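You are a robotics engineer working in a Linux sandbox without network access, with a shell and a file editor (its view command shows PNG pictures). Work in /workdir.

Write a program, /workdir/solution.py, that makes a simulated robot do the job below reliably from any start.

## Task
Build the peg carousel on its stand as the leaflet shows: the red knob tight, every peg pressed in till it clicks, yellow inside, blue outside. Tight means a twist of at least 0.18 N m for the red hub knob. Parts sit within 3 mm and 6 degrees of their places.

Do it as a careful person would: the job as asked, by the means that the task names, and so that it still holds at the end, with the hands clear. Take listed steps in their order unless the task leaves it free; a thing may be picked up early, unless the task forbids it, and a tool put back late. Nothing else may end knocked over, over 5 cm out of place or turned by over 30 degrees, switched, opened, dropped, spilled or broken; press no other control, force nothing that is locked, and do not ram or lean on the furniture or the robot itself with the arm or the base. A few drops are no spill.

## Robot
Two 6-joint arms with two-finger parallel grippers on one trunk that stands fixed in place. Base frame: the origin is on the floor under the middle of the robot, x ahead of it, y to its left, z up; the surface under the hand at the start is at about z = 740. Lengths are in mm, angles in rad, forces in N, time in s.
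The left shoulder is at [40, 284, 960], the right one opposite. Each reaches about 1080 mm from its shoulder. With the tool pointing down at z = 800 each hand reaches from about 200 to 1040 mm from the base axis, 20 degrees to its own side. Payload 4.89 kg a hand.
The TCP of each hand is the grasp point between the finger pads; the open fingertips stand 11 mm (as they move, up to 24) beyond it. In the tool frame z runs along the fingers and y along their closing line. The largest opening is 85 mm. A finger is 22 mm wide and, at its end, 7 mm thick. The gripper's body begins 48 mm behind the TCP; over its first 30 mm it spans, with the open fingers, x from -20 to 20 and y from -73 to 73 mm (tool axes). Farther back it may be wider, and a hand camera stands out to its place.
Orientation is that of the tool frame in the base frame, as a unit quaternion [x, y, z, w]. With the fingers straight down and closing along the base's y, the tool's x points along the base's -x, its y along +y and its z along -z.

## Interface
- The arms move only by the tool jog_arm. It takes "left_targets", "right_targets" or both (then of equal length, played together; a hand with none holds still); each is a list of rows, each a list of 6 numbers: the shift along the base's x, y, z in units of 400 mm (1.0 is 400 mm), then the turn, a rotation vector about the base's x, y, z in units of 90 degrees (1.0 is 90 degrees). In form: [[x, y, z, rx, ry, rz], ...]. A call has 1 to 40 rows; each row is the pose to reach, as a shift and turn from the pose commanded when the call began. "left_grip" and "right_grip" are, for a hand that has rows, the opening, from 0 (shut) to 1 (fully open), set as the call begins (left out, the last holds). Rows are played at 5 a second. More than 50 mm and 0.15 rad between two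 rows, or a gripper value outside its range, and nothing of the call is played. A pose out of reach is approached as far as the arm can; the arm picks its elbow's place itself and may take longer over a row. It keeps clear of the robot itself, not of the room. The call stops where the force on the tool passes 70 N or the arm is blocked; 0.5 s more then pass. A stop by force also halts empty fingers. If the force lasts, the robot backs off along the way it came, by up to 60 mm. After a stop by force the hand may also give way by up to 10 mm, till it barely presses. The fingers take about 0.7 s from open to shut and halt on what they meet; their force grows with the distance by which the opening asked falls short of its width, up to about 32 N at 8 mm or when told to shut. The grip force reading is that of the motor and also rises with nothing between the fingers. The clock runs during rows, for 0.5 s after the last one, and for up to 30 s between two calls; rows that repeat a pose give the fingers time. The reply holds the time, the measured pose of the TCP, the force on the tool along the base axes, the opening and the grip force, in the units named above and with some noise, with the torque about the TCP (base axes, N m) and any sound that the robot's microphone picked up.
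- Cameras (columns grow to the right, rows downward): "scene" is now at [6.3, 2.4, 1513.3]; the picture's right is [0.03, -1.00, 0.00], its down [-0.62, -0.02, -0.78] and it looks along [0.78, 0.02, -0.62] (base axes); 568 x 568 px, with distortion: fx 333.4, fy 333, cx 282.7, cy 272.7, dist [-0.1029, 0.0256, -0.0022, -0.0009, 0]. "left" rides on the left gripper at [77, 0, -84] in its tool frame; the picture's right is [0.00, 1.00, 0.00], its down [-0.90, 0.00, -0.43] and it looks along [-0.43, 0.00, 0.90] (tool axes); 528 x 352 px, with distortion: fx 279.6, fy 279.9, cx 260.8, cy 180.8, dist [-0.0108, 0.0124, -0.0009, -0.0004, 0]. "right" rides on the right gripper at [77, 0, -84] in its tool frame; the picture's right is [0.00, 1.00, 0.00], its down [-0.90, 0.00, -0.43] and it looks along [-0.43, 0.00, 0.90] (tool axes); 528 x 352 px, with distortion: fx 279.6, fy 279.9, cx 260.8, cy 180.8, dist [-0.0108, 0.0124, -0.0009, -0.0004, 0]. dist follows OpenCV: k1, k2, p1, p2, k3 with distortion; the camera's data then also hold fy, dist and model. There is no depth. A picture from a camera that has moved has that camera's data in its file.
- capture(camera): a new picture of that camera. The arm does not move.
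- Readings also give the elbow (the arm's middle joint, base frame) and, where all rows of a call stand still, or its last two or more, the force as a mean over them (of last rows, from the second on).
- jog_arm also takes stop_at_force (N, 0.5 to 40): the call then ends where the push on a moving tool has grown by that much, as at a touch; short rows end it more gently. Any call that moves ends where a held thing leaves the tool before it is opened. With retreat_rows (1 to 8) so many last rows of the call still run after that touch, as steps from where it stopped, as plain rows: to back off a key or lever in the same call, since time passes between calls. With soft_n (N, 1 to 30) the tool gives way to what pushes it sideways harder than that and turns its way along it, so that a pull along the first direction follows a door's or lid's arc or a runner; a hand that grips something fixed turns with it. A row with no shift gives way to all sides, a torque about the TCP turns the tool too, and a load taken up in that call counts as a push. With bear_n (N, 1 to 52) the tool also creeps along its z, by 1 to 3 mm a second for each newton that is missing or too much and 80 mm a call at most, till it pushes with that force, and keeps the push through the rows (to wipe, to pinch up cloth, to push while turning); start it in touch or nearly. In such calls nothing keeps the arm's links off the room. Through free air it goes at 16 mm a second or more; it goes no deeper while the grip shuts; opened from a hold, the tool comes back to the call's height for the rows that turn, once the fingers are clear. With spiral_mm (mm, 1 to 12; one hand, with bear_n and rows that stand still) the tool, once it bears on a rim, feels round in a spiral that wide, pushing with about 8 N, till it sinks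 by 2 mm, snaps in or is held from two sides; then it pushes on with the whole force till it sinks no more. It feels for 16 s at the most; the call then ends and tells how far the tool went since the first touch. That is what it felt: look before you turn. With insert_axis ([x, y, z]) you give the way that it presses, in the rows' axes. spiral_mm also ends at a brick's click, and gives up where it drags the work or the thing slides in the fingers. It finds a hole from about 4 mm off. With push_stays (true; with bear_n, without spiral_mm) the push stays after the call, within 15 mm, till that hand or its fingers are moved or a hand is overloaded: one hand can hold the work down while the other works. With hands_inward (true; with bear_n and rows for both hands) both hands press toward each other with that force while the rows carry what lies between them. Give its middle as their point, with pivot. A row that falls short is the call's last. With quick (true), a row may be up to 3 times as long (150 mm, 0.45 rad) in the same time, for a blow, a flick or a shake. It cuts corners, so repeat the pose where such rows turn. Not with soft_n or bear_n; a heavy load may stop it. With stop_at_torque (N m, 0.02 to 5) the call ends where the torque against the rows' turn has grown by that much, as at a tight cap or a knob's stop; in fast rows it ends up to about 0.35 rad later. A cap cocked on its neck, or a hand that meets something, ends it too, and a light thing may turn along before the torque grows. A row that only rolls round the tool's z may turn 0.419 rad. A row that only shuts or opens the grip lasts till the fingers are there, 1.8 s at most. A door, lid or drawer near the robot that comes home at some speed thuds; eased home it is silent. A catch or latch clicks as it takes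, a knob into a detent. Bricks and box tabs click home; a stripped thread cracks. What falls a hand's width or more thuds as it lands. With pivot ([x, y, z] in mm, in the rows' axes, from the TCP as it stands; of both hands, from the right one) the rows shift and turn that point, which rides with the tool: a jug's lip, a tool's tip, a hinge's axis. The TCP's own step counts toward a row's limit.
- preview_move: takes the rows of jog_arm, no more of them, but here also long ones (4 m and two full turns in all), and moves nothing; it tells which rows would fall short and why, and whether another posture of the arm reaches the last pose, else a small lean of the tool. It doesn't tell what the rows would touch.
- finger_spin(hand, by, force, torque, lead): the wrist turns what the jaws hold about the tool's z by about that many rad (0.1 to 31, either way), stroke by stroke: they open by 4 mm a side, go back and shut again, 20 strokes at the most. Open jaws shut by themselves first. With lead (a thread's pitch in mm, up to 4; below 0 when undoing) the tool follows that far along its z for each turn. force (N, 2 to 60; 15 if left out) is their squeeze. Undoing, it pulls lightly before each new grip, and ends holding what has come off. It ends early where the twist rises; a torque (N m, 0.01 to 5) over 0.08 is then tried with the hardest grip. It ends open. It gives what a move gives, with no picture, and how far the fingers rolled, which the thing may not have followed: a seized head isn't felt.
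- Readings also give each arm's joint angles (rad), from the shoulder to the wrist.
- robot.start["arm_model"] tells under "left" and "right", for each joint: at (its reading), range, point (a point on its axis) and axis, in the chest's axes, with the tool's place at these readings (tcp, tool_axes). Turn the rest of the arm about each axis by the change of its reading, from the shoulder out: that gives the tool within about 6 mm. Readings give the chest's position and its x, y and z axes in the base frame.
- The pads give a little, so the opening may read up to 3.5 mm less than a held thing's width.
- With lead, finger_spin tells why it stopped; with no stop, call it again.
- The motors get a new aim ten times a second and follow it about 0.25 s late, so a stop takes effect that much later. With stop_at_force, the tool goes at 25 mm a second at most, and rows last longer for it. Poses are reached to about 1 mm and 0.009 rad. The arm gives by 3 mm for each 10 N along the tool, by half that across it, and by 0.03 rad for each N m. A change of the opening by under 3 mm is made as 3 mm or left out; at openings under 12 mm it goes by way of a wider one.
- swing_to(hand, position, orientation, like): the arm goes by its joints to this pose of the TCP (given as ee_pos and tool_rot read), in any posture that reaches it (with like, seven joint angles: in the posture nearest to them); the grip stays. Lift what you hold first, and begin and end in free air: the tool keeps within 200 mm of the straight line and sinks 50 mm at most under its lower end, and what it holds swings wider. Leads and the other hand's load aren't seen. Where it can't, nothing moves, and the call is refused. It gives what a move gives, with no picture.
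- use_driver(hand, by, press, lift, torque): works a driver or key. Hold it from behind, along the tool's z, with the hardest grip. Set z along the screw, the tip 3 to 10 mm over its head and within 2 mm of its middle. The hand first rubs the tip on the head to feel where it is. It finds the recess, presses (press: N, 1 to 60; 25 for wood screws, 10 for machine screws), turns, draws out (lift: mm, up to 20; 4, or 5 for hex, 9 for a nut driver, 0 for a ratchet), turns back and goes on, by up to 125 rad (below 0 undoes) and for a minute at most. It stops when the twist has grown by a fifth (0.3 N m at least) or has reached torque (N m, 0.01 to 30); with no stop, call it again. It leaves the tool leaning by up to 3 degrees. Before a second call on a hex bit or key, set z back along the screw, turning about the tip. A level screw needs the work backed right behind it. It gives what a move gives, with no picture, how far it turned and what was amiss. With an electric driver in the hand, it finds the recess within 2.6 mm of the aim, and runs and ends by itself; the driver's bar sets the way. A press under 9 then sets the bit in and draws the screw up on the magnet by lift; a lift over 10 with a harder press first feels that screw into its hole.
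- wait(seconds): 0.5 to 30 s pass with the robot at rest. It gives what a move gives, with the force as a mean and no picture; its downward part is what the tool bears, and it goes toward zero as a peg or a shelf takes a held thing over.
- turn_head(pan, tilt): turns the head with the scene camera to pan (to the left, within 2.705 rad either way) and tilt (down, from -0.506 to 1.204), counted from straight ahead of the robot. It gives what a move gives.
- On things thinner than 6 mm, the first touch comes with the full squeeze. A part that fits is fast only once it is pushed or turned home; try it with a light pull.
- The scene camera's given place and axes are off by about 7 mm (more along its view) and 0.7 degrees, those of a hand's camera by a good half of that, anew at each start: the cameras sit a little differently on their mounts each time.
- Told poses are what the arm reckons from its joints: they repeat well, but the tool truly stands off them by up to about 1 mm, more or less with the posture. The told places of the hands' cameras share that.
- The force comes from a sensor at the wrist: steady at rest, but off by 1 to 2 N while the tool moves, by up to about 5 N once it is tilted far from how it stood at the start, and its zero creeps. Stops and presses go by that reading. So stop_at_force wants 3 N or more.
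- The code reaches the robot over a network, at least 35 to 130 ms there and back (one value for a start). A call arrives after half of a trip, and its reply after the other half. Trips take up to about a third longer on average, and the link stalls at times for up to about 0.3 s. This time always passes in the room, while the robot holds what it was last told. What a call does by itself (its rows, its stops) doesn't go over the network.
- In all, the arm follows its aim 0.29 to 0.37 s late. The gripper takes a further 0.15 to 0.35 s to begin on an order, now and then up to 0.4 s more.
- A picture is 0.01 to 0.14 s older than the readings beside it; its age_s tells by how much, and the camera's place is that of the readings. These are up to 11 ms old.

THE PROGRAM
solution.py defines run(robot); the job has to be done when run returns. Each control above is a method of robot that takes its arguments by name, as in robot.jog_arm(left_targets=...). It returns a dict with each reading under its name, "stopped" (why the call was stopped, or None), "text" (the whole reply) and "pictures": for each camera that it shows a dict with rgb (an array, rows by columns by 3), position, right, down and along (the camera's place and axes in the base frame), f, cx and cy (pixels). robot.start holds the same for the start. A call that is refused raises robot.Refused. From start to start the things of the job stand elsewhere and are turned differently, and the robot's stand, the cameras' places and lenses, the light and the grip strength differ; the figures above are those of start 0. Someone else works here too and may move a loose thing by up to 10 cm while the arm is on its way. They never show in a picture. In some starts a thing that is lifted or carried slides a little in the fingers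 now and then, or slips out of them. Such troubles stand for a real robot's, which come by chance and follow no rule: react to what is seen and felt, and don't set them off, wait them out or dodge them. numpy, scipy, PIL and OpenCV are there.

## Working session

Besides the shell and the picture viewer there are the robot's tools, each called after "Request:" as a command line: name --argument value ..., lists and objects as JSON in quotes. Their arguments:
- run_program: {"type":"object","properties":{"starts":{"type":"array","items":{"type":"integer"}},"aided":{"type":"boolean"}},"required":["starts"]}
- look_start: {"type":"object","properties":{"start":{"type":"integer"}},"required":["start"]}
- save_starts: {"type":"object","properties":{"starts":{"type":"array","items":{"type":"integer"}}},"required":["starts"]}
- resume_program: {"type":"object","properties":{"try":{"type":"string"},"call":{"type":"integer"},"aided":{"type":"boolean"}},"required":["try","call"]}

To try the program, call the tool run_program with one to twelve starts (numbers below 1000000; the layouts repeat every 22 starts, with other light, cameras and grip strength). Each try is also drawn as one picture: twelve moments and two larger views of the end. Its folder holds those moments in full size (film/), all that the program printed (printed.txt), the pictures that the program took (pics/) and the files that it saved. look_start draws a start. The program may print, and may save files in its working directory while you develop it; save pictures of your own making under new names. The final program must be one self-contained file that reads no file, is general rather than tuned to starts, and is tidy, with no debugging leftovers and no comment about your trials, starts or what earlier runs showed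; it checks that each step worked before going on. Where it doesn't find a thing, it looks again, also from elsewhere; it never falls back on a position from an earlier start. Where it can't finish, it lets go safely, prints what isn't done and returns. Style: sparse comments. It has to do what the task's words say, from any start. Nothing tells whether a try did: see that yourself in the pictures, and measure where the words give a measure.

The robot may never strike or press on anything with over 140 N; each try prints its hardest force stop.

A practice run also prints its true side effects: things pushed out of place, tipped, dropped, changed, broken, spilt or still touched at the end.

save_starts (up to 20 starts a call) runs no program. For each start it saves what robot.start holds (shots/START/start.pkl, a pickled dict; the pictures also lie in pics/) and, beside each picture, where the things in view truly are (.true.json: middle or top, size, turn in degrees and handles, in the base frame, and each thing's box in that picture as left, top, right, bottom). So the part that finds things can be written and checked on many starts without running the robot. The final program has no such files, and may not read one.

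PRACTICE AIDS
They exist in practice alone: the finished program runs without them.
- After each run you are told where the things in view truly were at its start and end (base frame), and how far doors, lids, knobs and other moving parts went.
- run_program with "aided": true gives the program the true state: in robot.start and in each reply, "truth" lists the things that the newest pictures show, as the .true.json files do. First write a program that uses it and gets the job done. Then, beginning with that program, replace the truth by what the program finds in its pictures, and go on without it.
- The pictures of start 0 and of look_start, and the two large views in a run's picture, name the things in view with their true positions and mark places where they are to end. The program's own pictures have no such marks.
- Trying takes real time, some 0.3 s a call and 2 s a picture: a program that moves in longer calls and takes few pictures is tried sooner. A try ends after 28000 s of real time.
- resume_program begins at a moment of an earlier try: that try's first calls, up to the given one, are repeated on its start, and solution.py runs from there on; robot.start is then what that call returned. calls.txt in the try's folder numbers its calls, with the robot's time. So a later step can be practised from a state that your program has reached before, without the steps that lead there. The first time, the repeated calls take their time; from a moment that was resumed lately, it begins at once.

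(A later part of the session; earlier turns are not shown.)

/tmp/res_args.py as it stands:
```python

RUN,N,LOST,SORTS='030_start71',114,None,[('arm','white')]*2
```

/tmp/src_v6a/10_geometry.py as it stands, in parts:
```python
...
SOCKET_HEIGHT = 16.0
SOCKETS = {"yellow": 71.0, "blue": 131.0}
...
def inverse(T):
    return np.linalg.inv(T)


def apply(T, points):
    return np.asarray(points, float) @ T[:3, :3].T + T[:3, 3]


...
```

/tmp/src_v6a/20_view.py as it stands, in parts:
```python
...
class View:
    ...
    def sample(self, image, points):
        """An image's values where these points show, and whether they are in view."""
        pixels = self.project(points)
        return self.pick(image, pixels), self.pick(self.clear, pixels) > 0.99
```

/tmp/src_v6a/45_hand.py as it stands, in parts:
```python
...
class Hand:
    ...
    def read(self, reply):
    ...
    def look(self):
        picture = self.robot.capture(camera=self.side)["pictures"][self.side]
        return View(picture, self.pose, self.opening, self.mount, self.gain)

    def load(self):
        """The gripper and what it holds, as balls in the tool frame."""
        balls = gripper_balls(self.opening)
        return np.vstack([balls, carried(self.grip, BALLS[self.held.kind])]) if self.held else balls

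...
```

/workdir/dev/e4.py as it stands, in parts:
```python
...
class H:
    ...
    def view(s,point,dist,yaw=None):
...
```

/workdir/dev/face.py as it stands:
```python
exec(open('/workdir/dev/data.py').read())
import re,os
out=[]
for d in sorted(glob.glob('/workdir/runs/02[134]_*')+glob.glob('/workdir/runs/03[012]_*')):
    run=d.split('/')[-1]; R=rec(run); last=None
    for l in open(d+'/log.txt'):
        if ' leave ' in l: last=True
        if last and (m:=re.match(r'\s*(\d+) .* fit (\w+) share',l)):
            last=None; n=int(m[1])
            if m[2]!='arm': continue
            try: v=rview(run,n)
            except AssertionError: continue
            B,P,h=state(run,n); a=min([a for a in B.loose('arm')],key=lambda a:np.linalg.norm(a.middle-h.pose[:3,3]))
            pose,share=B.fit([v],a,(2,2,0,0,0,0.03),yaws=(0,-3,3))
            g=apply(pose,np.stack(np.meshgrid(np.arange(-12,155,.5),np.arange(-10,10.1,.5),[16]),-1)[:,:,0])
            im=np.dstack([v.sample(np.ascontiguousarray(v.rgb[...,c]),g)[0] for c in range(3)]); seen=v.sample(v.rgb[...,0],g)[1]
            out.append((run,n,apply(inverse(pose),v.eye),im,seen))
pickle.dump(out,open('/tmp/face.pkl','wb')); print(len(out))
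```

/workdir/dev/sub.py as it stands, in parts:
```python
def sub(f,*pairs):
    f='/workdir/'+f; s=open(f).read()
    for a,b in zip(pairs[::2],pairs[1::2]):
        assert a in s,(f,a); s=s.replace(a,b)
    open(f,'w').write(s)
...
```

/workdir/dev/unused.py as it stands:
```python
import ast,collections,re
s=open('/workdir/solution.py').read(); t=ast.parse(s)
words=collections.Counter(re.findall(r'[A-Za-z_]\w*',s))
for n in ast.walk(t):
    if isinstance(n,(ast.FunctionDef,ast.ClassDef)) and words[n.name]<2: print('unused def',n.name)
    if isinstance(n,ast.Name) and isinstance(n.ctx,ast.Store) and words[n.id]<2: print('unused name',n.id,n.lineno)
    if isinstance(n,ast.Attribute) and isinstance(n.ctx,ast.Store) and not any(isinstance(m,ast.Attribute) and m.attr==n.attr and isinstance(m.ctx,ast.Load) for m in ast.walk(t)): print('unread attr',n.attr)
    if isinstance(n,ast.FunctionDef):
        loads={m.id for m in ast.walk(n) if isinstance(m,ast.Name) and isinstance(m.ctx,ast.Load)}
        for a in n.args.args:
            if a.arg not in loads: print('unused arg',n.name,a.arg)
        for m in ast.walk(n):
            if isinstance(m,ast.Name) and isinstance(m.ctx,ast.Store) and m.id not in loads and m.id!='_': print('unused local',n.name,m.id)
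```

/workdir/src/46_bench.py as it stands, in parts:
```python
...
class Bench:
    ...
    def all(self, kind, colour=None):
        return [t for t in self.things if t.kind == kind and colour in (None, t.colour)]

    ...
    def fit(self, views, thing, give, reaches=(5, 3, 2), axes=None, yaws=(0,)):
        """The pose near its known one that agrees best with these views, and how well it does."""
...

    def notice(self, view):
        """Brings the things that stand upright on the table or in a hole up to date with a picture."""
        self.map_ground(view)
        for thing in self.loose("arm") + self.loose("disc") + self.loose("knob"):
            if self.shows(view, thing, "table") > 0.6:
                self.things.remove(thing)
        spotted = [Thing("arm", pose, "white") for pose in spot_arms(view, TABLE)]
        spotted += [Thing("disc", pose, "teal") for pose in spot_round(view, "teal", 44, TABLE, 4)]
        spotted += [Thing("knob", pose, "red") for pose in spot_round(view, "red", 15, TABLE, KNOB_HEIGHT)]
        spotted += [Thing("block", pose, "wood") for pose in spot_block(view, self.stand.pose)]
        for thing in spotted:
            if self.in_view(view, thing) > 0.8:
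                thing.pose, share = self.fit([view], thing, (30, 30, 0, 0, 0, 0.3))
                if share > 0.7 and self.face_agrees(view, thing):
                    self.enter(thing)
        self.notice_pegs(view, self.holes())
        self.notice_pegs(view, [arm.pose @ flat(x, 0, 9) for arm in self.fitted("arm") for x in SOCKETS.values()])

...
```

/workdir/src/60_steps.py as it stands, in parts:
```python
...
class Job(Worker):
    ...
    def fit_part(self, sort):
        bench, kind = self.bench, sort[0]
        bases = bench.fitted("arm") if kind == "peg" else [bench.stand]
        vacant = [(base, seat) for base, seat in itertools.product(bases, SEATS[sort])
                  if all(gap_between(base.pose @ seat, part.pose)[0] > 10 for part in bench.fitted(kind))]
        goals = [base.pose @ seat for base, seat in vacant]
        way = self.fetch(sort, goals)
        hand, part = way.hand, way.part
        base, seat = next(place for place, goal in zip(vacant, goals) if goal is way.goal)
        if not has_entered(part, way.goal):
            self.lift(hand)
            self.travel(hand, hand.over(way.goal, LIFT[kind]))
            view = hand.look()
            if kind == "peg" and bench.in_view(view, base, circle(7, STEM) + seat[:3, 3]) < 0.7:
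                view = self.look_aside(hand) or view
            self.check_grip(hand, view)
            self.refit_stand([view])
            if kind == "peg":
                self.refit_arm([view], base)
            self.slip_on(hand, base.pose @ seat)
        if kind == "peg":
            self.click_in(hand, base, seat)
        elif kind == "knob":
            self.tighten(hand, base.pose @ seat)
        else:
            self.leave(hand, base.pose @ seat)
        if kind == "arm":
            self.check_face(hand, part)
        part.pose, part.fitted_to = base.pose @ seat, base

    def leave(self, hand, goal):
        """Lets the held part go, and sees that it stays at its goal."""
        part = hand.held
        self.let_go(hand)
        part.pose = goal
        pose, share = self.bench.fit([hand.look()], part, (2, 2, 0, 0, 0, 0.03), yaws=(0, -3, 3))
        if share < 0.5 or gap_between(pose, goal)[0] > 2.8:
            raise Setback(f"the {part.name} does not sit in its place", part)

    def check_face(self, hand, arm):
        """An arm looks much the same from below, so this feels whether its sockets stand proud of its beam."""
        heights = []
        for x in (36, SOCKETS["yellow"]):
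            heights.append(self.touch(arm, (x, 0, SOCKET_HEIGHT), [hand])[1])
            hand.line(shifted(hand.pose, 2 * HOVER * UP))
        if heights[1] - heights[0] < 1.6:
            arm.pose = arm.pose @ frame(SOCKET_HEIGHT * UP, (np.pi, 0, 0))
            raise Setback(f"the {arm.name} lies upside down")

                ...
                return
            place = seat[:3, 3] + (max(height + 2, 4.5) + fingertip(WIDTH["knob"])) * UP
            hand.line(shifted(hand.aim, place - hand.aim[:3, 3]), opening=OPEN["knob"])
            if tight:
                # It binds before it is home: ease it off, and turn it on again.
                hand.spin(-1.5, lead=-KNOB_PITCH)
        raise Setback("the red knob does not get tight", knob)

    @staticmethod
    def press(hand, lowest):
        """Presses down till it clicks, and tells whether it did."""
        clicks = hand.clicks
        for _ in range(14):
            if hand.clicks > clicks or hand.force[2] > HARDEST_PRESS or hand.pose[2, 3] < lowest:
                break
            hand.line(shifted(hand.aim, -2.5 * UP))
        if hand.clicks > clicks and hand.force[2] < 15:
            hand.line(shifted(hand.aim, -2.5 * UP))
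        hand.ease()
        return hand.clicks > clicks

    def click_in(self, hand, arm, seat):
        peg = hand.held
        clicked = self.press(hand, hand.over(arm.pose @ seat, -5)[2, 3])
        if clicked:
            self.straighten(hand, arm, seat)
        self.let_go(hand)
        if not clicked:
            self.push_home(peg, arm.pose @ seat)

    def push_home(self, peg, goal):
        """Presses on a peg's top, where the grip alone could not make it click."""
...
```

View /tmp/a.png

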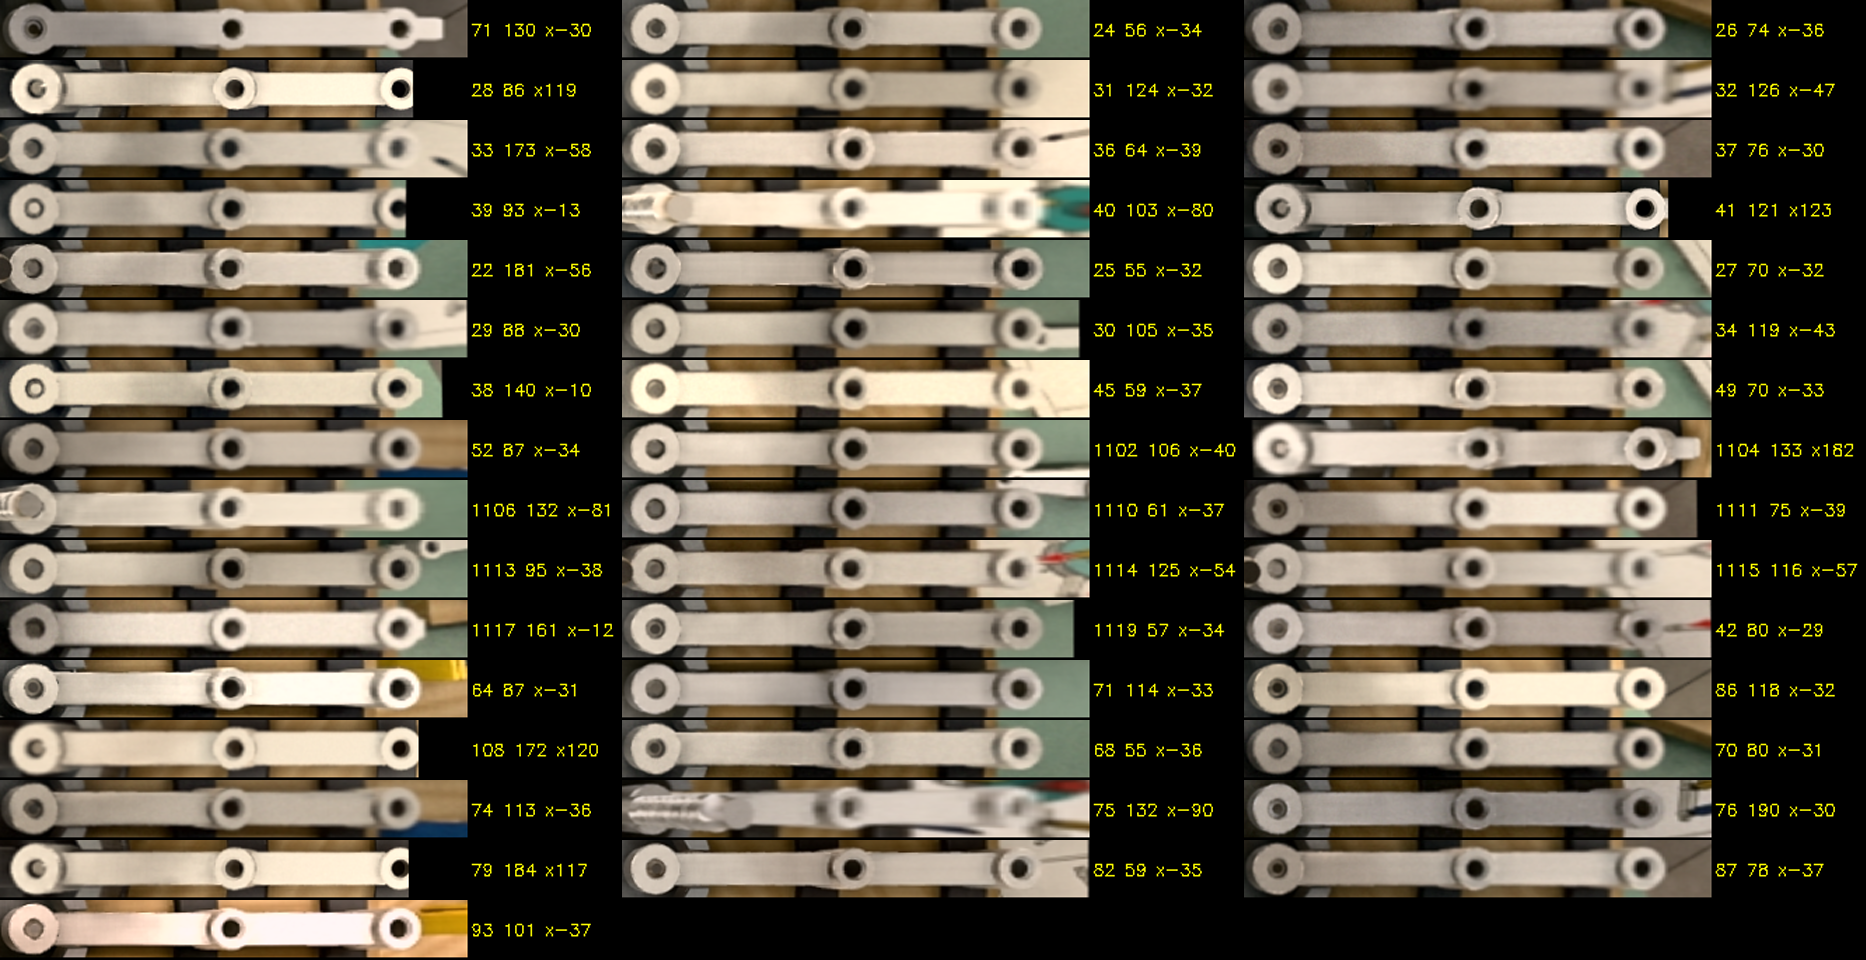

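```bash
cd /workdir; cat > /tmp/u.py <<'E'
exec(open('/workdir/dev/data.py').read())
D=pickle.load(open('/tmp/face.pkl','rb')); xs=np.arange(-12,155,.5)
def dip(im,x,e,lo=4,hi=20):
    r=x+np.sign(e[0]-x)*np.arange(lo,hi,.5); v=np.interp(r,xs,im[17:24,:,2].mean(0))
    return (1-v/np.minimum(np.maximum.accumulate(v),np.maximum.accumulate(v[::-1])[::-1])).max()
F=np.array([[dip(im,71,e),dip(im,131,e)] for r,n,e,im,s in D]); N=np.array([[dip(im,x,(-100,)) for x in (45,55,102,115)] for r,n,e,im,s in D])
print('upright pct',np.percentile(F,(0.5,2,5,10,50),axis=0).T.round(3),np.percentile(F.max(1),(0.5,2,5,10,50)).round(3))
np.set_printoptions(precision=3)
print('plain pct',np.percentile(N,(50,90,98,99.5),axis=0).T)
for i in np.argsort(F.max(1))[:14]: print(D[i][0],D[i][1],D[i][2].round(),F[i])
for i in np.argsort(-N.max(1))[:6]: print('N',D[i][0],D[i][1],D[i][2].round(),N[i])
E
python3 /tmp/u.py
```

```text
upright pct [[0.09 0.16 0.22 0.35 0.55]
 [ nan  nan  nan  nan  nan]] [nan nan nan nan nan]
plain pct [[0.009 0.027 0.05  0.103]
 [0.008 0.018 0.039 0.052]
 [0.006 0.014 0.022 0.025]
 [0.007 0.016 0.023 0.027]]
030_start71 130 [-30.   3. 140.] [0.003 0.   ]
032_start108 172 [120.  -3. 144.] [0.172 0.148]
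024_start1106 86 [116.  -5. 154.] [0.163 0.179]
023_start27 133 [117.   3. 141.] [0.244 0.246]
032_start70 162 [117.  -4. 142.] [0.218 0.251]
024_start1109 75 [117.   1. 139.] [0.169 0.258]
021_start35 153 [119.   3. 143.] [0.258 0.252]
032_start79 184 [117.  -2. 140.] [0.26  0.185]
030_start86 134 [119.  -3. 143.] [0.275 0.123]
030_start71 146 [118.  -2. 139.] [0.28  0.267]
021_start28 86 [119.   3. 141.] [0.282 0.201]
032_start87 102 [123.   0. 146.] [0.238 0.297]
023_start49 133 [120.   1. 145.] [0.295 0.303]
024_start1113 142 [124.  -2. 144.] [0.305 0.214]
N 024_start1117 112 [-104.   -4.   85.] [0.253 0.005 0.003 0.011]
N 021_start31 93 [ 18.   2. 168.] [0.003 0.135 0.006 0.003]
N 032_start80 162 [-111.   -0.   80.] [0.125 0.026 0.003 0.006]
N 023_start45 93 [ -6.   5. 156.] [0.085 0.002 0.01  0.009]
N 023_start23 93 [ -9.   1. 156.] [0.07  0.007 0.003 0.007]
N 021_start33 141 [-34.   1. 142.] [0.061 0.01  0.004 0.006]/tmp/u.py:5: RuntimeWarning: invalid value encountered in divide
  return (1-v/np.minimum(np.maximum.accumulate(v),np.maximum.accumulate(v[::-1])[::-1])).max()
```

```bash
cd /workdir; python3 - <<'E'
exec(open('/workdir/dev/sub.py').read())
sub('src/46_bench.py','''    def notice(self, view):
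''','''    @staticmethod
    def socket_shade(view, arm):
        """How dark a line shows between an arm's beam and its sockets, which stand proud on its top side only."""
        shade = 0.0
        for x in SOCKETS.values():
            side = np.sign(apply(inverse(arm.pose), view.eye)[0] - x)
            points = [[(x + side * r, y, SOCKET_HEIGHT) for y in (-1.5, 0, 1.5)] for r in np.arange(4, 19, 0.5)]
            values, seen = view.sample(view.rgb[..., 2], apply(arm.pose, points))
            if seen.all():
                line = values.mean(1) + 1
                flanks = np.minimum(np.maximum.accumulate(line), np.maximum.accumulate(line[::-1])[::-1])
                shade = max(shade, (1 - line / flanks).max())
        return shade

    def notice(self, view):
''')
sub('src/60_steps.py','''        if kind == "arm":
            self.check_face(hand, part)
''','','''        part.pose = goal
        pose, share = self.bench.fit([hand.look()], part, (2, 2, 0, 0, 0, 0.03), yaws=(0, -3, 3))
''','''        part.pose, view = goal, hand.look()
        pose, share = self.bench.fit([view], part, (2, 2, 0, 0, 0, 0.03), yaws=(0, -3, 3))
''','''does not sit in its place", part)
''','''does not sit in its place", part)
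        if part.kind == "arm" and self.bench.socket_shade(view, part) < 0.15:
            self.feel_face(hand, part)
''','''    def check_face(self, hand, arm):
        """An arm looks much the same from below, so this feels whether its sockets stand proud of its beam."""
''','''    def feel_face(self, hand, arm):
        """Feels for the step from an arm's beam up to its sockets."""
''')
sub('dev/face.py',"out.append((run,n,apply(inverse(pose),v.eye),im,seen))","out.append((run,n,apply(inverse(pose),v.eye),im,seen)); SH.append((round(B.socket_shade(v,a),3),run,n))","out=[]\n","out=[];SH=[]\n","print(len(out))","print(len(out),sorted(SH)[:12])")
E
python3 dev/face.py; for r in 032_start70 032_start80; do grep -B1 -A3 -h "heard: snap" runs/$r/log.txt | grep jog_ | awk '{for(i=1;i<=NF;i++) if($i=="p") z=$(i+3); for(i=1;i<=NF;i++) if($i=="F") f=$(i+3); printf "%s:%s%s%s ", $1, z, f, (/snap/?"*":"")} /_grip/{print ""}' | tr -d '[' | tr ']' '/'; done
```

```text
312 [(np.float32(0.003), '030_start71', 130), (np.float32(0.096), '023_start23', 167), (np.float32(0.099), '023_start45', 158), (np.float32(0.122), '021_start31', 185), (np.float32(0.153), '024_start1109', 202), (np.float32(0.157), '032_start108', 172), (np.float32(0.16), '024_start1109', 111), (np.float32(0.183), '024_start1106', 86), (np.float32(0.184), '024_start1115', 86), (np.float32(0.214), '024_start1114', 152), (np.float32(0.229), '032_start79', 184), (np.float32(0.233), '030_start86', 134)]
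279:907.0/19.7/ 280:903.0/17.2/* 281:903.2/-1.6/ 282:903.3/-0.8/ 302:907.3/12.8/ 303:903.4/10.7/* 304:903.1/13.5/ 305:903.2/-1.6/ 333:906.8/25.0/ 334:902.6/22.3/* 335:902.8/-1.3/ 336:903.0/-1.3/ 355:909.3/12.9/ 356:905.3/10.4/* 357:905.2/15.4/ 358:905.4/-1.5/ 380:908.3/11.5/ 381:904.1/9.3/* 382:904.1/12.8/ 383:904.2/-0.9/ 404:908.7/11.7/ 405:905.1/10.0/* 406:905.0/13.7/ 407:905.6/-2.9/ 439:907.6/12.7/ 440:904.1/9.8/* 441:904.0/16.1/ 442:904.8/-1.7/ 465:906.7/18.1/ 466:903.2/17.4/* 467:903.5/-1.8/ 468:903.9/-1.8/ 489:907.0/12.2/ 490:903.0/8.5/* 491:903.0/13.0/ 492:903.1/-2.4/ 517:908.6/19.5/ 518:905.1/18.1/* 519:905.5/-0.5/ 520:905.9/-1.1/ 545:935.7/22.8/ 546:931.8/20.9/* 547:931.9/5.1/ 548:931.9/6.4/ 584:908.5/13.9/ 585:905.7/13.7/* 586:904.5/16.4/ 587:905.0/-0.6/ 271:907.0/15.4/ 272:903.0/12.0/* 273:902.8/15.9/ 274:902.8/-0.7/ 296:905.2/13.2/ 297:902.8/14.4/* 298:902.8/18.9/ 299:903.0/-1.3/ 319:907.1/15.0/ 320:903.6/13.5/* 321:903.6/18.2/ 322:903.7/-0.7/ 342:906.8/13.7/ 343:903.2/10.8/* 344:903.2/15.1/ 345:903.3/-1.6/ 368:906.8/22.4/ 369:903.2/19.6/* 370:903.8/-2.3/ 371:904.5/-0.6/ 392:908.6/21.0/ 393:904.4/18.7/* 394:904.5/-1.4/ 395:905.2/-2.2/ 422:907.5/13.9/ 423:903.6/11.8/* 424:903.6/15.2/ 425:904.0/-1.5/ 445:907.5/16.8/ 446:903.9/15.0/* 447:904.3/-1.1/ 448:904.4/-1.1/ 466:906.9/14.4/ 467:903.0/12.0/* 468:903.0/15.7/ 469:903.2/-0.9/ 488:907.9/15.3/ 489:904.2/13.9/* 490:904.2/18.2/ 491:904.5/-0.8/ 511:907.6/14.5/ 512:904.0/12.9/* 513:904.0/16.9/ 514:904.0/0.7/ 540:909.2/25.9/ 541:905.2/25.1/* 542:905.7/-1.9/ 543:906.4/-1.5/ 
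```

```bash
cd /workdir && cat dev/mk.sh && dev/mk.sh && python3 dev/unused.py; awk 'length>120' solution.py | head; wc -l solution.py; cat dev/res.sh
```

```text
#!/bin/bash
# usage: mk.sh [extra dev files]
cd /workdir; cat src/[0-9]*.py "$@" > solution.py; python3 -m py_compile solution.py && wc -l solution.py; rm -rf __pycache__
1895 solution.py
unused def run
1895 solution.py
#!/bin/bash
# res.sh run snapshot lost sorts [extras]
printf "\nRUN,N,LOST,SORTS='$1',$2,$3,$4\n" > /tmp/res_args.py; shift 4; /workdir/dev/mk.sh dev/trace.py "$@" /tmp/res_args.py dev/res.py
```

```bash
cd /workdir && sed -n 1,520p solution.py
```

```text
"""Builds the peg carousel: arms, locking disc, knob, yellow pegs, blue pegs.

Lengths are in mm and angles in rad. Poses are 4 x 4 matrices in the base frame.
"""
import itertools
from collections import namedtuple
from contextlib import suppress
from functools import cache, cached_property

import cv2
import numpy as np
from scipy.optimize import least_squares
from scipy.spatial.transform import Rotation

DEG = np.pi / 180
UP = np.array([0.0, 0.0, 1.0])
TABLE = 740.0

# The stand's frame lies on top of its two rings, with x through the hub's far right pin.
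STAND_HEIGHT = 88.0
STAND_RADIUS = 168.0
RING_EDGES = (86.8, 102.8, 146.6, 162.6)
RING_HEIGHT = 2.5
PIN_CIRCLE = 24.0
PIN_TOP = 14.0
LUG_TOP = 12.0
LUG_OUTLINE = ((35.5, -12.5), (41.6, -16.0), (45.6, 0.0), (41.6, 16.0), (35.5, 12.5))
POST_TOP = 45.0
ARM_SEAT, DISC_SEAT, KNOB_SEAT = 0.8, 17.0, 33.0
EYE_HEIGHT = 15.0
SOCKET_HEIGHT = 16.0
SOCKETS = {"yellow": 71.0, "blue": 131.0}
DISC_HEIGHT = 16.0
KNOB_HEIGHT = 18.0
PEG_HEIGHT = 76.0
STEM = 10.0
BLOCK_HEIGHT = 16.0
BLOCK_HOLES = list(itertools.product((-78, -26, 26, 78), (-60, 0, 60)))

SHOULDER = np.array([60.0, -420.0, 960.0])
UPPER_ARM, FOREARM, SIDE_OFFSET, WRIST, TOOL = 425.0, 392.0, 134.0, 100.0, 242.0
JOINT_LOW = np.array([-1.6, -1.2, 0.07, -0.9, 0.3, -2.99])
JOINT_HIGH = np.array([1.6, 1.9, 2.6, 4.6, np.pi - 0.3, 2.99])
CAMERA_PLACE = np.array([77.0, 0.0, -84.0])
CAMERA_AXIS = np.array([-0.4305, 0.0, 0.9026])


def wrap(angle, period=2 * np.pi):
    return (angle + period / 2) % period - period / 2


def unit(v):
    return v / np.maximum(np.linalg.norm(v, axis=-1, keepdims=True), 1e-9)


def frame(place=(0, 0, 0), turn=(0, 0, 0)):
    T = np.eye(4)
    T[:3, :3] = cv2.Rodrigues(np.array(turn, float))[0]
    T[:3, 3] = place
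    return T


def flat(x, y, z, yaw=0.0):
    return frame((x, y, z), (0, 0, yaw))


def inverse(T):
    return np.linalg.inv(T)


def apply(T, points):
    return np.asarray(points, float) @ T[:3, :3].T + T[:3, 3]


def shifted(T, by):
    T = T.copy()
    T[..., :3, 3] += by
    return T


def yaw_of(T):
    return np.arctan2(T[1, 0], T[0, 0])


def turned_round(pose, n):
    return [pose @ flat(0, 0, 0, k * 2 * np.pi / n) for k in range(n)]


def turn_between(A, B):
    return Rotation.from_matrix(B[..., :3, :3] @ np.swapaxes(A[..., :3, :3], -1, -2)).as_rotvec()


def gap_between(A, B):
    return np.linalg.norm(A[:3, 3] - B[:3, 3]), np.linalg.norm(turn_between(A, B))


def tool_pose(place, yaw, lean=0.0):
    """Fingers down, then leaning toward yaw. A lean below 0 raises the camera."""
    return flat(*place, yaw) @ frame(turn=(0, np.pi - lean, 0))


def straight(A, B, step=40.0, turn_step=0.12):
    shift, turn = B[:3, 3] - A[:3, 3], turn_between(A, B)
    n = max(1, int(np.ceil(max(np.linalg.norm(shift) / step, np.linalg.norm(turn) / turn_step))))
    t = np.arange(1, n + 1)[:, None] / n
    path = shifted(np.repeat(A[None], n, 0), t * shift)
    path[:, :3, :3] = Rotation.from_rotvec(t * turn).as_matrix() @ A[:3, :3]
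    return path


class Kinematics:
    """Elbow-up kinematics of one arm; the left arm mirrors the right one."""

    def __init__(self, side):
        self.mirror = np.diag([1.0, 1.0 if side == "right" else -1.0, 1.0, 1.0])
        self.shoulder = apply(self.mirror, SHOULDER)

    def joints(self, T):
        """Joint angles for tool poses; the elbow's is 0 for those out of reach."""
        T = self.mirror @ T @ self.mirror
        z = T[..., :3, 2]
        w = T[..., :3, 3] - TOOL * z - SHOULDER
        span = np.maximum(np.hypot(w[..., 0], w[..., 1]), SIDE_OFFSET)
        pan = np.arctan2(w[..., 1], w[..., 0]) - np.arcsin(SIDE_OFFSET / span)
        c, s = np.cos(pan), np.sin(pan)
        lean = np.arctan2(c * z[..., 0] + s * z[..., 1], -z[..., 2])
        swing = np.arccos(np.clip(c * z[..., 1] - s * z[..., 0], -1, 1))
        link = np.stack([c * np.cos(lean), s * np.cos(lean), np.sin(lean)], -1)
        roll = np.arctan2((link * T[..., :3, 1]).sum(-1), -(link * T[..., :3, 0]).sum(-1))
        out = np.sqrt(span ** 2 - SIDE_OFFSET ** 2) - WRIST * np.cos(lean)
        up = w[..., 2] - WRIST * np.sin(lean)
        stretch = (out ** 2 + up ** 2 - UPPER_ARM ** 2 - FOREARM ** 2) / (2 * UPPER_ARM * FOREARM)
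        elbow = np.arccos(np.clip(stretch, -1, 1))
        lift = np.arctan2(out, up) - np.arctan2(FOREARM * np.sin(elbow), UPPER_ARM + FOREARM * np.cos(elbow))
        return np.stack([pan, lift, elbow, lift + elbow + lean, swing, roll], -1)

    def reaches(self, T, spare=0.0):
        q = self.joints(T)
        return ((q > JOINT_LOW + spare) & (q < JOINT_HIGH - spare)).all(-1)

    def raised(self, T, level):
        """This pose brought up to a level, and as much nearer as it takes to reach it."""
        inward = unit((self.shoulder - T[:3, 3]) * (1, 1, 0))
        poses = np.array([shifted(T, (level - T[2, 3]) * UP + k * inward) for k in range(0, 300, 10)])
        return poses[self.reaches(poses).argmax()]

    def sweep(self, A, B, pace=1.0):
        """Rows from A to B along a line in joint space, easing in and out."""
        a, b = self.joints(A), self.joints(B)
        fine = self.forward(np.linspace(a, b, 21))[0]
        rows = 20 * max(np.linalg.norm(np.diff(fine[:, :3, 3], axis=0), axis=1).max() / 46,
                        np.linalg.norm(turn_between(fine[:-1], fine[1:]), axis=1).max() / 0.138)
        steps = np.r_[0.3, 0.7, np.ones(max(0, int(rows / pace - 1))), 0.7, 0.3]
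        path = self.forward(a + (b - a) * (np.cumsum(steps) / steps.sum())[:, None])[0]
        return np.concatenate([path[:-1], [B]])

    def forward(self, q):
        """Tool poses, and the places of the four joints from the elbow on, for rows of joint angles."""
        pan, lift, elbow, pitch, swing, roll = np.atleast_2d(q).T[..., None]
        out = np.hstack([np.cos(pan), np.sin(pan), 0 * pan])
        across = np.cross(UP, out)
        lean = pitch - lift - elbow
        link = out * np.cos(lean) + UP * np.sin(lean)
        z = (out * np.sin(lean) - UP * np.cos(lean)) * np.sin(swing) + across * np.cos(swing)
        x = -link * np.cos(roll) - np.cross(z, link) * np.sin(roll)
        middle = SHOULDER + UPPER_ARM * (out * np.sin(lift) + UP * np.cos(lift))
        end = middle + FOREARM * (out * np.sin(lift + elbow) + UP * np.cos(lift + elbow))
        corner = end + SIDE_OFFSET * across
        wrist = corner + WRIST * link
        T = np.repeat(np.eye(4)[None], len(z), 0)
        T[:, :3] = np.stack([x, np.cross(z, x), z, wrist + TOOL * z], -1)
        return self.mirror @ T @ self.mirror, apply(self.mirror, np.stack([middle, end, corner, wrist], 1))

    def links(self, T):
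        """The arm from the elbow to the wrist, as balls."""
        elbow, end, corner, wrist = self.forward(self.joints(T))[1][0]
        tubes = [np.linspace(a, b, n) for a, b, n in ((elbow, end, 11), (end, corner, 4), (corner, wrist, 4))]
        caps = [a + 28 * unit(a - b) for a, b in ((end, corner), (corner, wrist), (wrist, T[:3, 3]))]
        return np.c_[np.vstack(tubes + caps), np.repeat((64, 45, 47), (4, 15, 3))]


def fingertip(opening):
    """How far the fingertips stand beyond the TCP."""
    return float(np.interp(opening, (0, 12, 30, 50, 70, 85), (24.0, 24.2, 23.4, 20.9, 16.3, 11.0)))


def carried(T, balls):
    return np.c_[apply(T, balls[:, :3]), balls[:, 3]]


def gripper_balls(opening):
    """The gripper as balls (x, y, z, radius) in the tool frame, with more spare room farther back."""
    tip, half, balls = fingertip(opening), opening / 2, []
    for s in (-1, 1):
        for x in (-9, -4.5, 0, 4.5, 9):
            balls += [(x, s * (half + y), tip - z, 2.2) for y, z in ((2, 2), (5, 2), (2, 7), (11, 9), (11, 13))]
        for x in (-7.5, 0, 7.5):
            balls += [(x, s * (half + y), tip - z, 4) for y in (4, 9.5) for z in (13, 20, 27, 34)]
        heel = np.array([s * (half + 26), tip - 49])
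        knuckle = np.array([s * np.interp(opening, (0, 45, 85), (56, 62, 65)), -62 - 0.28 * opening])
        for x in (-9, 9):
            balls += [(x, s * (half + 10), tip - 44, 11), (x, s * (half / 2 + 11), tip / 2 - 50, 12)]
            balls += [(x * 0.8, *(heel + t * (knuckle - heel)), 12) for t in np.linspace(0, 1, 5)]
    balls += [(0, y, z, 24) for y in (-20, 0, 20) for z in (-70, -88)]
    balls += [(24 * np.cos(a), 24 * np.sin(a), -114, 21) for a in np.arange(8) * np.pi / 4]
    balls += [(0, 0, z, 46) for z in (-140, -170, -200)]
    balls += [(-42, y, z, 19) for y in (-8, 8) for z in (-93, -108)]
    balls += [(82, 0, -99, 27), (56, 0, -115, 14)]
    return np.array(balls, float)


def prism(half_x, half_y, radius, bottom, top, x=0.0, y=0.0):
    """An upright box with rounded sides; with no half sizes it is a cylinder."""
    return np.array([x, y, (bottom + top) / 2, half_x, half_y, (top - bottom) / 2, radius], float)


def circle(radius, z, x=0.0, y=0.0, n=32):
    a = np.arange(n) * 2 * np.pi / n
    return np.stack([x + radius * np.cos(a), y + radius * np.sin(a), z + 0 * a], -1)


def corners(solid):
    x, y, z, half_x, half_y, half_z, radius = solid
    if radius:
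        return np.vstack([circle(radius, z + s * half_z, x, y, 32 if radius < 20 else 72) for s in (-1, 1)])
    return np.array(list(itertools.product((-1, 1), repeat=3))) * (half_x, half_y, half_z) + (x, y, z)


def line_of_balls(start, end, radius):
    n = int(np.linalg.norm(np.subtract(end, start)) / radius) + 2
    return np.c_[np.linspace(start, end, n), np.full(n, radius)]


def ring_of_balls(ring, z, radius):
    n = int(2 * np.pi * ring / (1.5 * radius)) + 1
    return np.c_[circle(ring, z, n=n), np.full(n, radius)]


SOLIDS = {
    "arm": [prism(0, 0, 8.8, 0, EYE_HEIGHT), prism(65.5, 5.9, 0, 0, 12.5, 65.5), prism(8, 3.7, 0, 2, 10, 139)]
    + [prism(0, 0, 7.4, 0, SOCKET_HEIGHT, x) for x in SOCKETS.values()],
    "disc": [prism(0, 0, 46, 0, 3), prism(0, 0, 15.5, 0, DISC_HEIGHT)],
    "knob": [prism(0, 0, 16, 0, KNOB_HEIGHT)],
    "peg": [prism(8.5, 6, 0, STEM, 46), prism(6.5, 6, 0, 46, PEG_HEIGHT), prism(0, 0, 3, 0, STEM)],
    "block": [prism(100, 82, 0, 0, BLOCK_HEIGHT)],
    "stand": [prism(0, 0, STAND_RADIUS, -15, -RING_HEIGHT), prism(0, 0, 163, -RING_HEIGHT, 0),
              prism(0, 0, 46.5, 0, PIN_TOP), prism(0, 0, 4, 0, POST_TOP), prism(0, 0, 50, -STAND_HEIGHT, -15)]
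    + [prism(0, 0, 21, -STAND_HEIGHT, -15, *leg[:2]) for leg in circle(124, 0, n=24)[5::6]],
    "leaflet": [prism(95 - 0.29 * z, 212, 0, z, z + 16, 92 + 0.29 * z) for z in range(0, 260, 16)],
}
BALLS = {
    "arm": np.vstack([line_of_balls((0, 0, 8), (140, 0, 8), 8), (0, 0, 9, 9)]),
    "disc": np.vstack([ring_of_balls(42, 4, 4), ring_of_balls(24, 7, 7), (0, 0, 12, 12)]),
    "knob": ring_of_balls(8, 9, 9),
    "peg": np.vstack([line_of_balls((0, 0, 18), (0, 0, 69), 8), (0, 0, 4, 4)]),
    "block": np.vstack([line_of_balls((-92, y, 8), (92, y, 8), 8) for y in np.linspace(-74, 74, 7)]),
}
MIDDLES = {"arm": (69, 0, 6), "disc": (0, 0, 8), "knob": (0, 0, 12), "peg": (0, 0, 38)}


def laid(kind, height, roll=0, pitch=0):
    """A part's pose when it is turned about its middle, which lies that high over the origin."""
    return frame((0, 0, height), (roll * DEG, 0, 0)) @ frame(turn=(0, pitch * DEG, 0)) @ inverse(frame(MIDDLES[kind]))


# The ways in which each part can rest on a level top; the first is upright.
RESTS = {
    "arm": [laid("arm", 6), laid("arm", 8.2, 90), laid("arm", 8.2, -90), laid("arm", 10, 180)],
    "disc": [laid("disc", 8), laid("disc", 8, 180)],
    "knob": [laid("knob", 12), laid("knob", 16, 0, 90), laid("knob", 6, 0, 180)],
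    "peg": [laid("peg", 38), laid("peg", 7.2, 0, 93), laid("peg", 6.2, 90, 90)],
}


class Thing:
    def __init__(self, kind, pose, colour):
        self.kind, self.pose, self.colour = kind, pose, colour
        self.name = f"{colour} {kind}"
        self.fitted_to = None
        self.dragged = np.zeros(3)

    @property
    def middle(self):
        return apply(self.pose, MIDDLES.get(self.kind, (0, 0, 0)))

    @property
    def rest(self):
        likeness = [pose[2, :3] @ self.pose[2, :3] for pose in RESTS.get(self.kind, [self.pose])]
        likeness[0] -= 0.45 * (self.kind == "peg")
        return int(np.argmax(likeness))


class Obstacles:
    def __init__(self, things, balls=()):
        solids = [(t.pose @ frame(s[:3]), s[3:]) for t in things for s in SOLIDS[t.kind]]
        self.poses = np.array([pose for pose, _ in solids]).reshape(-1, 4, 4)
        self.sizes = np.array([size for _, size in solids]).reshape(-1, 4)
        self.balls = np.reshape(balls, (-1, 4))

    def _distances(self, points, which):
        poses, sizes = self.poses[which], self.sizes[which, None]
        d = np.abs((points - poses[:, None, :3, 3]) @ poses[:, :3, :3]) - sizes[..., :3]
        x, y, z = d[..., 0], d[..., 1], d[..., 2]
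        side = np.hypot(np.maximum(x, 0), np.maximum(y, 0)) + np.minimum(np.maximum(x, y), 0) - sizes[..., 3]
        return np.hypot(np.maximum(side, 0), np.maximum(z, 0)) + np.minimum(np.maximum(side, z), 0)

    def room(self, balls, enough=25.0, floor=TABLE):
        """The least gap between these balls and anything else, up to enough."""
        centres, radii = balls[:, :3], balls[:, 3]
        gap = min(enough, (centres[:, 2] - radii).min() - floor)
        middle = centres.mean(0)
        extent = (np.linalg.norm(centres - middle, axis=1) + radii).max()
        near = self._distances(middle[None], slice(None))[:, 0] < extent + gap
        if near.any():
            gap = min(gap, (self._distances(centres, near) - radii).min())
        others = self.balls[np.linalg.norm(self.balls[:, :3] - middle, axis=1) < extent + gap + self.balls[:, 3]]
        if len(others):
            gap = min(gap, (np.linalg.norm(centres - others[:, None, :3], axis=2) - radii - others[:, 3:]).min())
        return gap


WOOD = np.array([1.0, 0.8, 0.54])
TONES = {"red": (0.6, -0.6, 0), "teal": (-0.8, 0.8, 0), "blue": (-0.4, -0.4, 0.8), "yellow": (0.4, 0.3, -1.0),
         "wood": (1.2, -0.8, -0.4), "white": (0.4, 0, 0.6), "hole": (-0.4, 0, -0.6), "lug": (0, 0, 1.5)}


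def ramp(x, low, high):
    return np.clip((x - low) / (high - low), 0, 1)


def box_points(xs, ys, zs):
    return np.array(list(itertools.product(xs, ys, zs)), float)


def finger_hulls(opening):
    tip, half, hulls = fingertip(opening), opening / 2, []
    for s in (-1, 1):
        hulls.append(box_points((-12, 12), (s * (half - 0.6), s * (half + 15)), (tip + 1.5, tip - 38)))
        hulls.append(np.vstack([box_points((-20, 20), (s * (half - 0.6), s * (half + 17)), (tip - 35,)),
                                box_points((-16, 16), (s * (half + 35),), (tip - 41,)),
                                box_points((-20, 20), (s * min(half, 8), s * 80), (-52,))]))
    return hulls


class View:
    """A picture with its camera. mount corrects the told place of a hand camera."""

    def __init__(self, picture, tool=None, opening=None, mount=(0,) * 6, gain=1.0):
        self.rgb = np.float32(np.multiply(picture["rgb"], gain))
        u, _, vt = np.linalg.svd(np.array([picture["right"], picture["down"], picture["along"]], float).T)
        self.told = frame(picture["position"])
        self.told[:3, :3] = u @ vt
        self.focal = np.array([picture["f"], picture.get("fy", picture["f"])], float)
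        self.centre = np.array([picture["cx"], picture["cy"]], float)
        self.lens = np.array(picture.get("dist", np.zeros(5)), float)
        self.tool, self.opening = tool, opening
        self.remount(mount)
        self.mask_fingers()

    def remount(self, mount):
        self.pose = self.told @ frame(mount[:3], mount[3:])
        self.eye = self.pose[:3, 3]

    @cached_property
    def masks(self):
        smooth = cv2.GaussianBlur(self.rgb, (0, 0), 0.7)
        red, blue = ((smooth[..., k] - smooth[..., 1]) / (smooth.max(-1) + 15) for k in (0, 2))
        return {
            "red": ramp(red, 0.33, 0.48),
            "teal": ramp(-red, 0.38, 0.52) * ramp(-abs(blue), -0.22, -0.14),
            "blue": ramp(blue, 0.14, 0.26),
            "yellow": ramp(-blue, 0.38, 0.5),
            "wood": ramp(red, 0.03, 0.1) * ramp(-blue, 0.08, 0.15),
            "table": ramp(-red, 0.02, 0.07) * ramp(red, -0.48, -0.38) * ramp(-blue, -0.1, -0.03),
            "white": ramp(-np.hypot(red, blue), -0.16, -0.1) * ramp(smooth.min(-1), 90, 130),
        }

    def tone(self, colour):
        """An image in which things of this colour are brighter than what lies round them."""
        return self.rgb @ np.float32(TONES[colour])

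    def mask_fingers(self):
        self.clear = np.zeros(self.rgb.shape[:2], np.float32)
        self.clear[2:-2, 2:-2] = 1
        if self.tool is not None:
            for hull in finger_hulls(self.opening):
                self.paint(self.clear, apply(self.tool, hull), 0)

    def paint(self, image, points, value):
        cv2.fillConvexPoly(image, cv2.convexHull(np.round(self.project(points)).astype(np.int32)), value)

    def project(self, points):
        q = (points - self.eye) @ self.pose[:3, :3]
        depth = np.maximum(q[..., 2], 1.0)
        x, y = np.clip(q[..., 0] / depth, -9, 9), np.clip(q[..., 1] / depth, -9, 9)
        k1, k2, p1, p2, k3 = self.lens
        r2 = np.minimum(x * x + y * y, 2.0)
        k = 1 + r2 * (k1 + r2 * (k2 + r2 * k3))
        bent = [x * k + 2 * p1 * x * y + p2 * (r2 + 2 * x * x), y * k + p1 * (r2 + 2 * y * y) + 2 * p2 * x * y]
        return np.stack(bent, -1) * self.focal + self.centre

    @staticmethod
    def pick(image, pixels):
        grid = np.asarray(pixels, np.float32).reshape(len(pixels), -1, 2)
        values = cv2.remap(image, grid, None, cv2.INTER_LINEAR)
        return values.reshape(pixels.shape[:-1] + image.shape[2:])

    def sample(self, image, points):
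        """An image's values where these points show, and whether they are in view."""
        pixels = self.project(points)
        return self.pick(image, pixels), self.pick(self.clear, pixels) > 0.99


def find_edges(view, image, pixels, normals, reach, least):
    """Where the image falls most steeply along each normal, and whether it falls enough."""
    steps = np.arange(-reach - 1, reach + 1.01, 0.25)
    line = pixels[:, None] + steps[:, None] * normals[:, None]
    values = view.pick(image, line)
    fall = values[:, :-6] - values[:, 6:]
    best, rows = fall.argmax(1), np.arange(len(fall))
    inner = np.clip(best, 1, fall.shape[1] - 2)
    before, peak, after = (fall[rows, inner + k] for k in (-1, 0, 1))
    offset = steps[inner + 3] + 0.125 * (before - after) / np.minimum(before - 2 * peak + after, -1e-6)
    found = pixels + offset[:, None] * normals
    clear = [view.pick(view.clear, found + k * normals) > 0.99 for k in (-1.5, 1.5)]
    return found, (best == inner) & (peak > least) & clear[0] & clear[1]


class Edges:
    """Points of a model, each matched to an edge in one view."""

    def __init__(self, view, image, pose, points, normals, reach, least):
        self.view, self.sought = view, len(points)
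        found, good = points[:, :2], np.zeros(len(points), bool)
        if len(points):
            found, good = find_edges(view, image, view.project(apply(pose, points)), normals, reach, least)
        self.points, self.normals, self.found = points[good], normals[good], found[good]

    def misses(self, pose):
        return ((self.view.project(apply(pose, self.points)) - self.found) * self.normals).sum(1)


def ring_edges(view, pose, reach, hidden=0):
    eye, round_ = apply(inverse(pose), view.eye), circle(1, 0, n=90)
    points = np.vstack([radius * round_ for radius in RING_EDGES])
    outward = np.vstack([sign * round_ for sign in (-1, 1, -1, 1)])
    points[((eye - points) * outward).sum(1) > 0, 2] = -RING_HEIGHT
    here, beside, out = (view.project(apply(pose, points + d)) for d in (0, np.cross(outward, UP), outward))
    normals = unit((beside - here)[:, ::-1] * (1, -1))
    normals *= -np.sign(((out - here) * normals).sum(1))[:, None]
    seen = view.pick(view.clear - hidden, here) > 0.99
    return Edges(view, view.rgb[..., 0], pose, points[seen], normals[seen], reach, 15)


def outline(view, pose, shape):
    """Points along the outline of a convex shape, with their pixels and outward normals."""
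    pixels = view.project(apply(pose, shape))
    order = cv2.convexHull(np.float32(pixels), returnPoints=False)[:, 0]
    order = np.append(order, order[0])
    sides = np.diff(pixels[order], axis=0)
    along = np.r_[0, np.cumsum(np.linalg.norm(sides, axis=1))]
    at = np.arange(0.5, along[-1], np.clip(along[-1] / 60, 1.5, 5))
    side = np.searchsorted(along, at) - 1
    nearness = 1 / np.maximum((apply(pose, shape[order]) - view.eye) @ view.pose[:3, 2], 1)
    points = np.stack([np.interp(at, along, c * nearness) for c in shape[order].T], -1)
    points /= np.interp(at, along, nearness)[:, None]
    return points, view.project(apply(pose, points)), unit(sides[side][:, ::-1] * (1, -1))


def shape_edges(view, pose, shapes, colour, reach, hidden=0):
    """Matches the joint outline of convex shapes. hidden is a mask of what stands in front."""
    covered = np.maximum(1 - view.clear, hidden)
    for shape in shapes if len(shapes) > 1 else ():
        view.paint(covered, apply(pose, shape), 1)
    points, pixels, normals = map(np.vstack, zip(*(outline(view, pose, shape) for shape in shapes)))
    keep = np.zeros(0, bool)
    if len(points):
        keep = (view.pick(covered, pixels + 2 * normals) < 0.3) & (view.pick(view.clear, pixels) > 0.99)
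    return Edges(view, view.tone(colour), pose, points[keep], normals[keep], reach, 12)


def slab(half_x, half_y, z, x=0.0):
    return box_points((x - half_x, x + half_x), (-half_y, half_y), (z,))


LOBES = np.vstack([circle(3.8, z, x, n=16) for x in (-13.3, 13.3) for z in (6.3, 17)])
BODIES = {kind: [corners(solid) for solid in solids] for kind, solids in SOLIDS.items()}
BODIES["knob"] = [corners(prism(0, 0, 14.9, 6, KNOB_HEIGHT)), corners(prism(0, 0, 9, 0, 6))]
BODIES["knob"] += [apply(pose, LOBES) for pose in turned_round(np.eye(4), 8)[:4]]
BODIES["peg"] = [np.vstack([slab(half, 6, z) for half, z in ((8.4, 17), (6.7, 45), (5.2, 62), (3, 75.3))]),
                 corners(prism(0, 0, 6.3, STEM, 14)), corners(prism(0, 0, 3, 0, STEM))]
# What shows of an upright part, where that is not its whole body.
FACES = {
    "arm": [circle(8.9, EYE_HEIGHT), slab(65.5, 6, 12, 65.5)]
    + [circle(7.6, SOCKET_HEIGHT, x) for x in SOCKETS.values()],
    "peg": BODIES["peg"][:2],
}
HOLES = {
    "arm": [circle(3.5, EYE_HEIGHT)] + [circle(3.3, SOCKET_HEIGHT - 1, x) for x in SOCKETS.values()],
    "disc": [circle(4.7, DISC_HEIGHT)],
}
MARKS = {
    "arm": np.linspace((8, 0, 9), (124, 0, 9), 30),
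    "disc": np.vstack([circle(40, 3), circle(26, 3, n=16)]),
    "knob": circle(10, 15),
    "peg": np.linspace((0, 0, 20), (0, 0, 72), 20),
    "block": box_points(np.linspace(-90, 90, 7), np.linspace(-72, 72, 6), (BLOCK_HEIGHT,)),
}
LUGS = [apply(flat(0, 0, LUG_TOP, (30 + 60 * k) * DEG), np.c_[LUG_OUTLINE, np.zeros(5)]) for k in range(6)]


def thing_edges(thing, view, pose, reach, hidden):
    bodies = BODIES[thing.kind]
    if pose[2, 2] < 0.7:
        return [shape_edges(view, pose, bodies, thing.colour, reach, hidden)]
    edges = [shape_edges(view, pose, FACES.get(thing.kind, bodies), thing.colour, reach, hidden)]
    if thing.kind in HOLES:
        edges.append(shape_edges(view, pose, HOLES[thing.kind], "hole", reach, hidden))
    return edges
```

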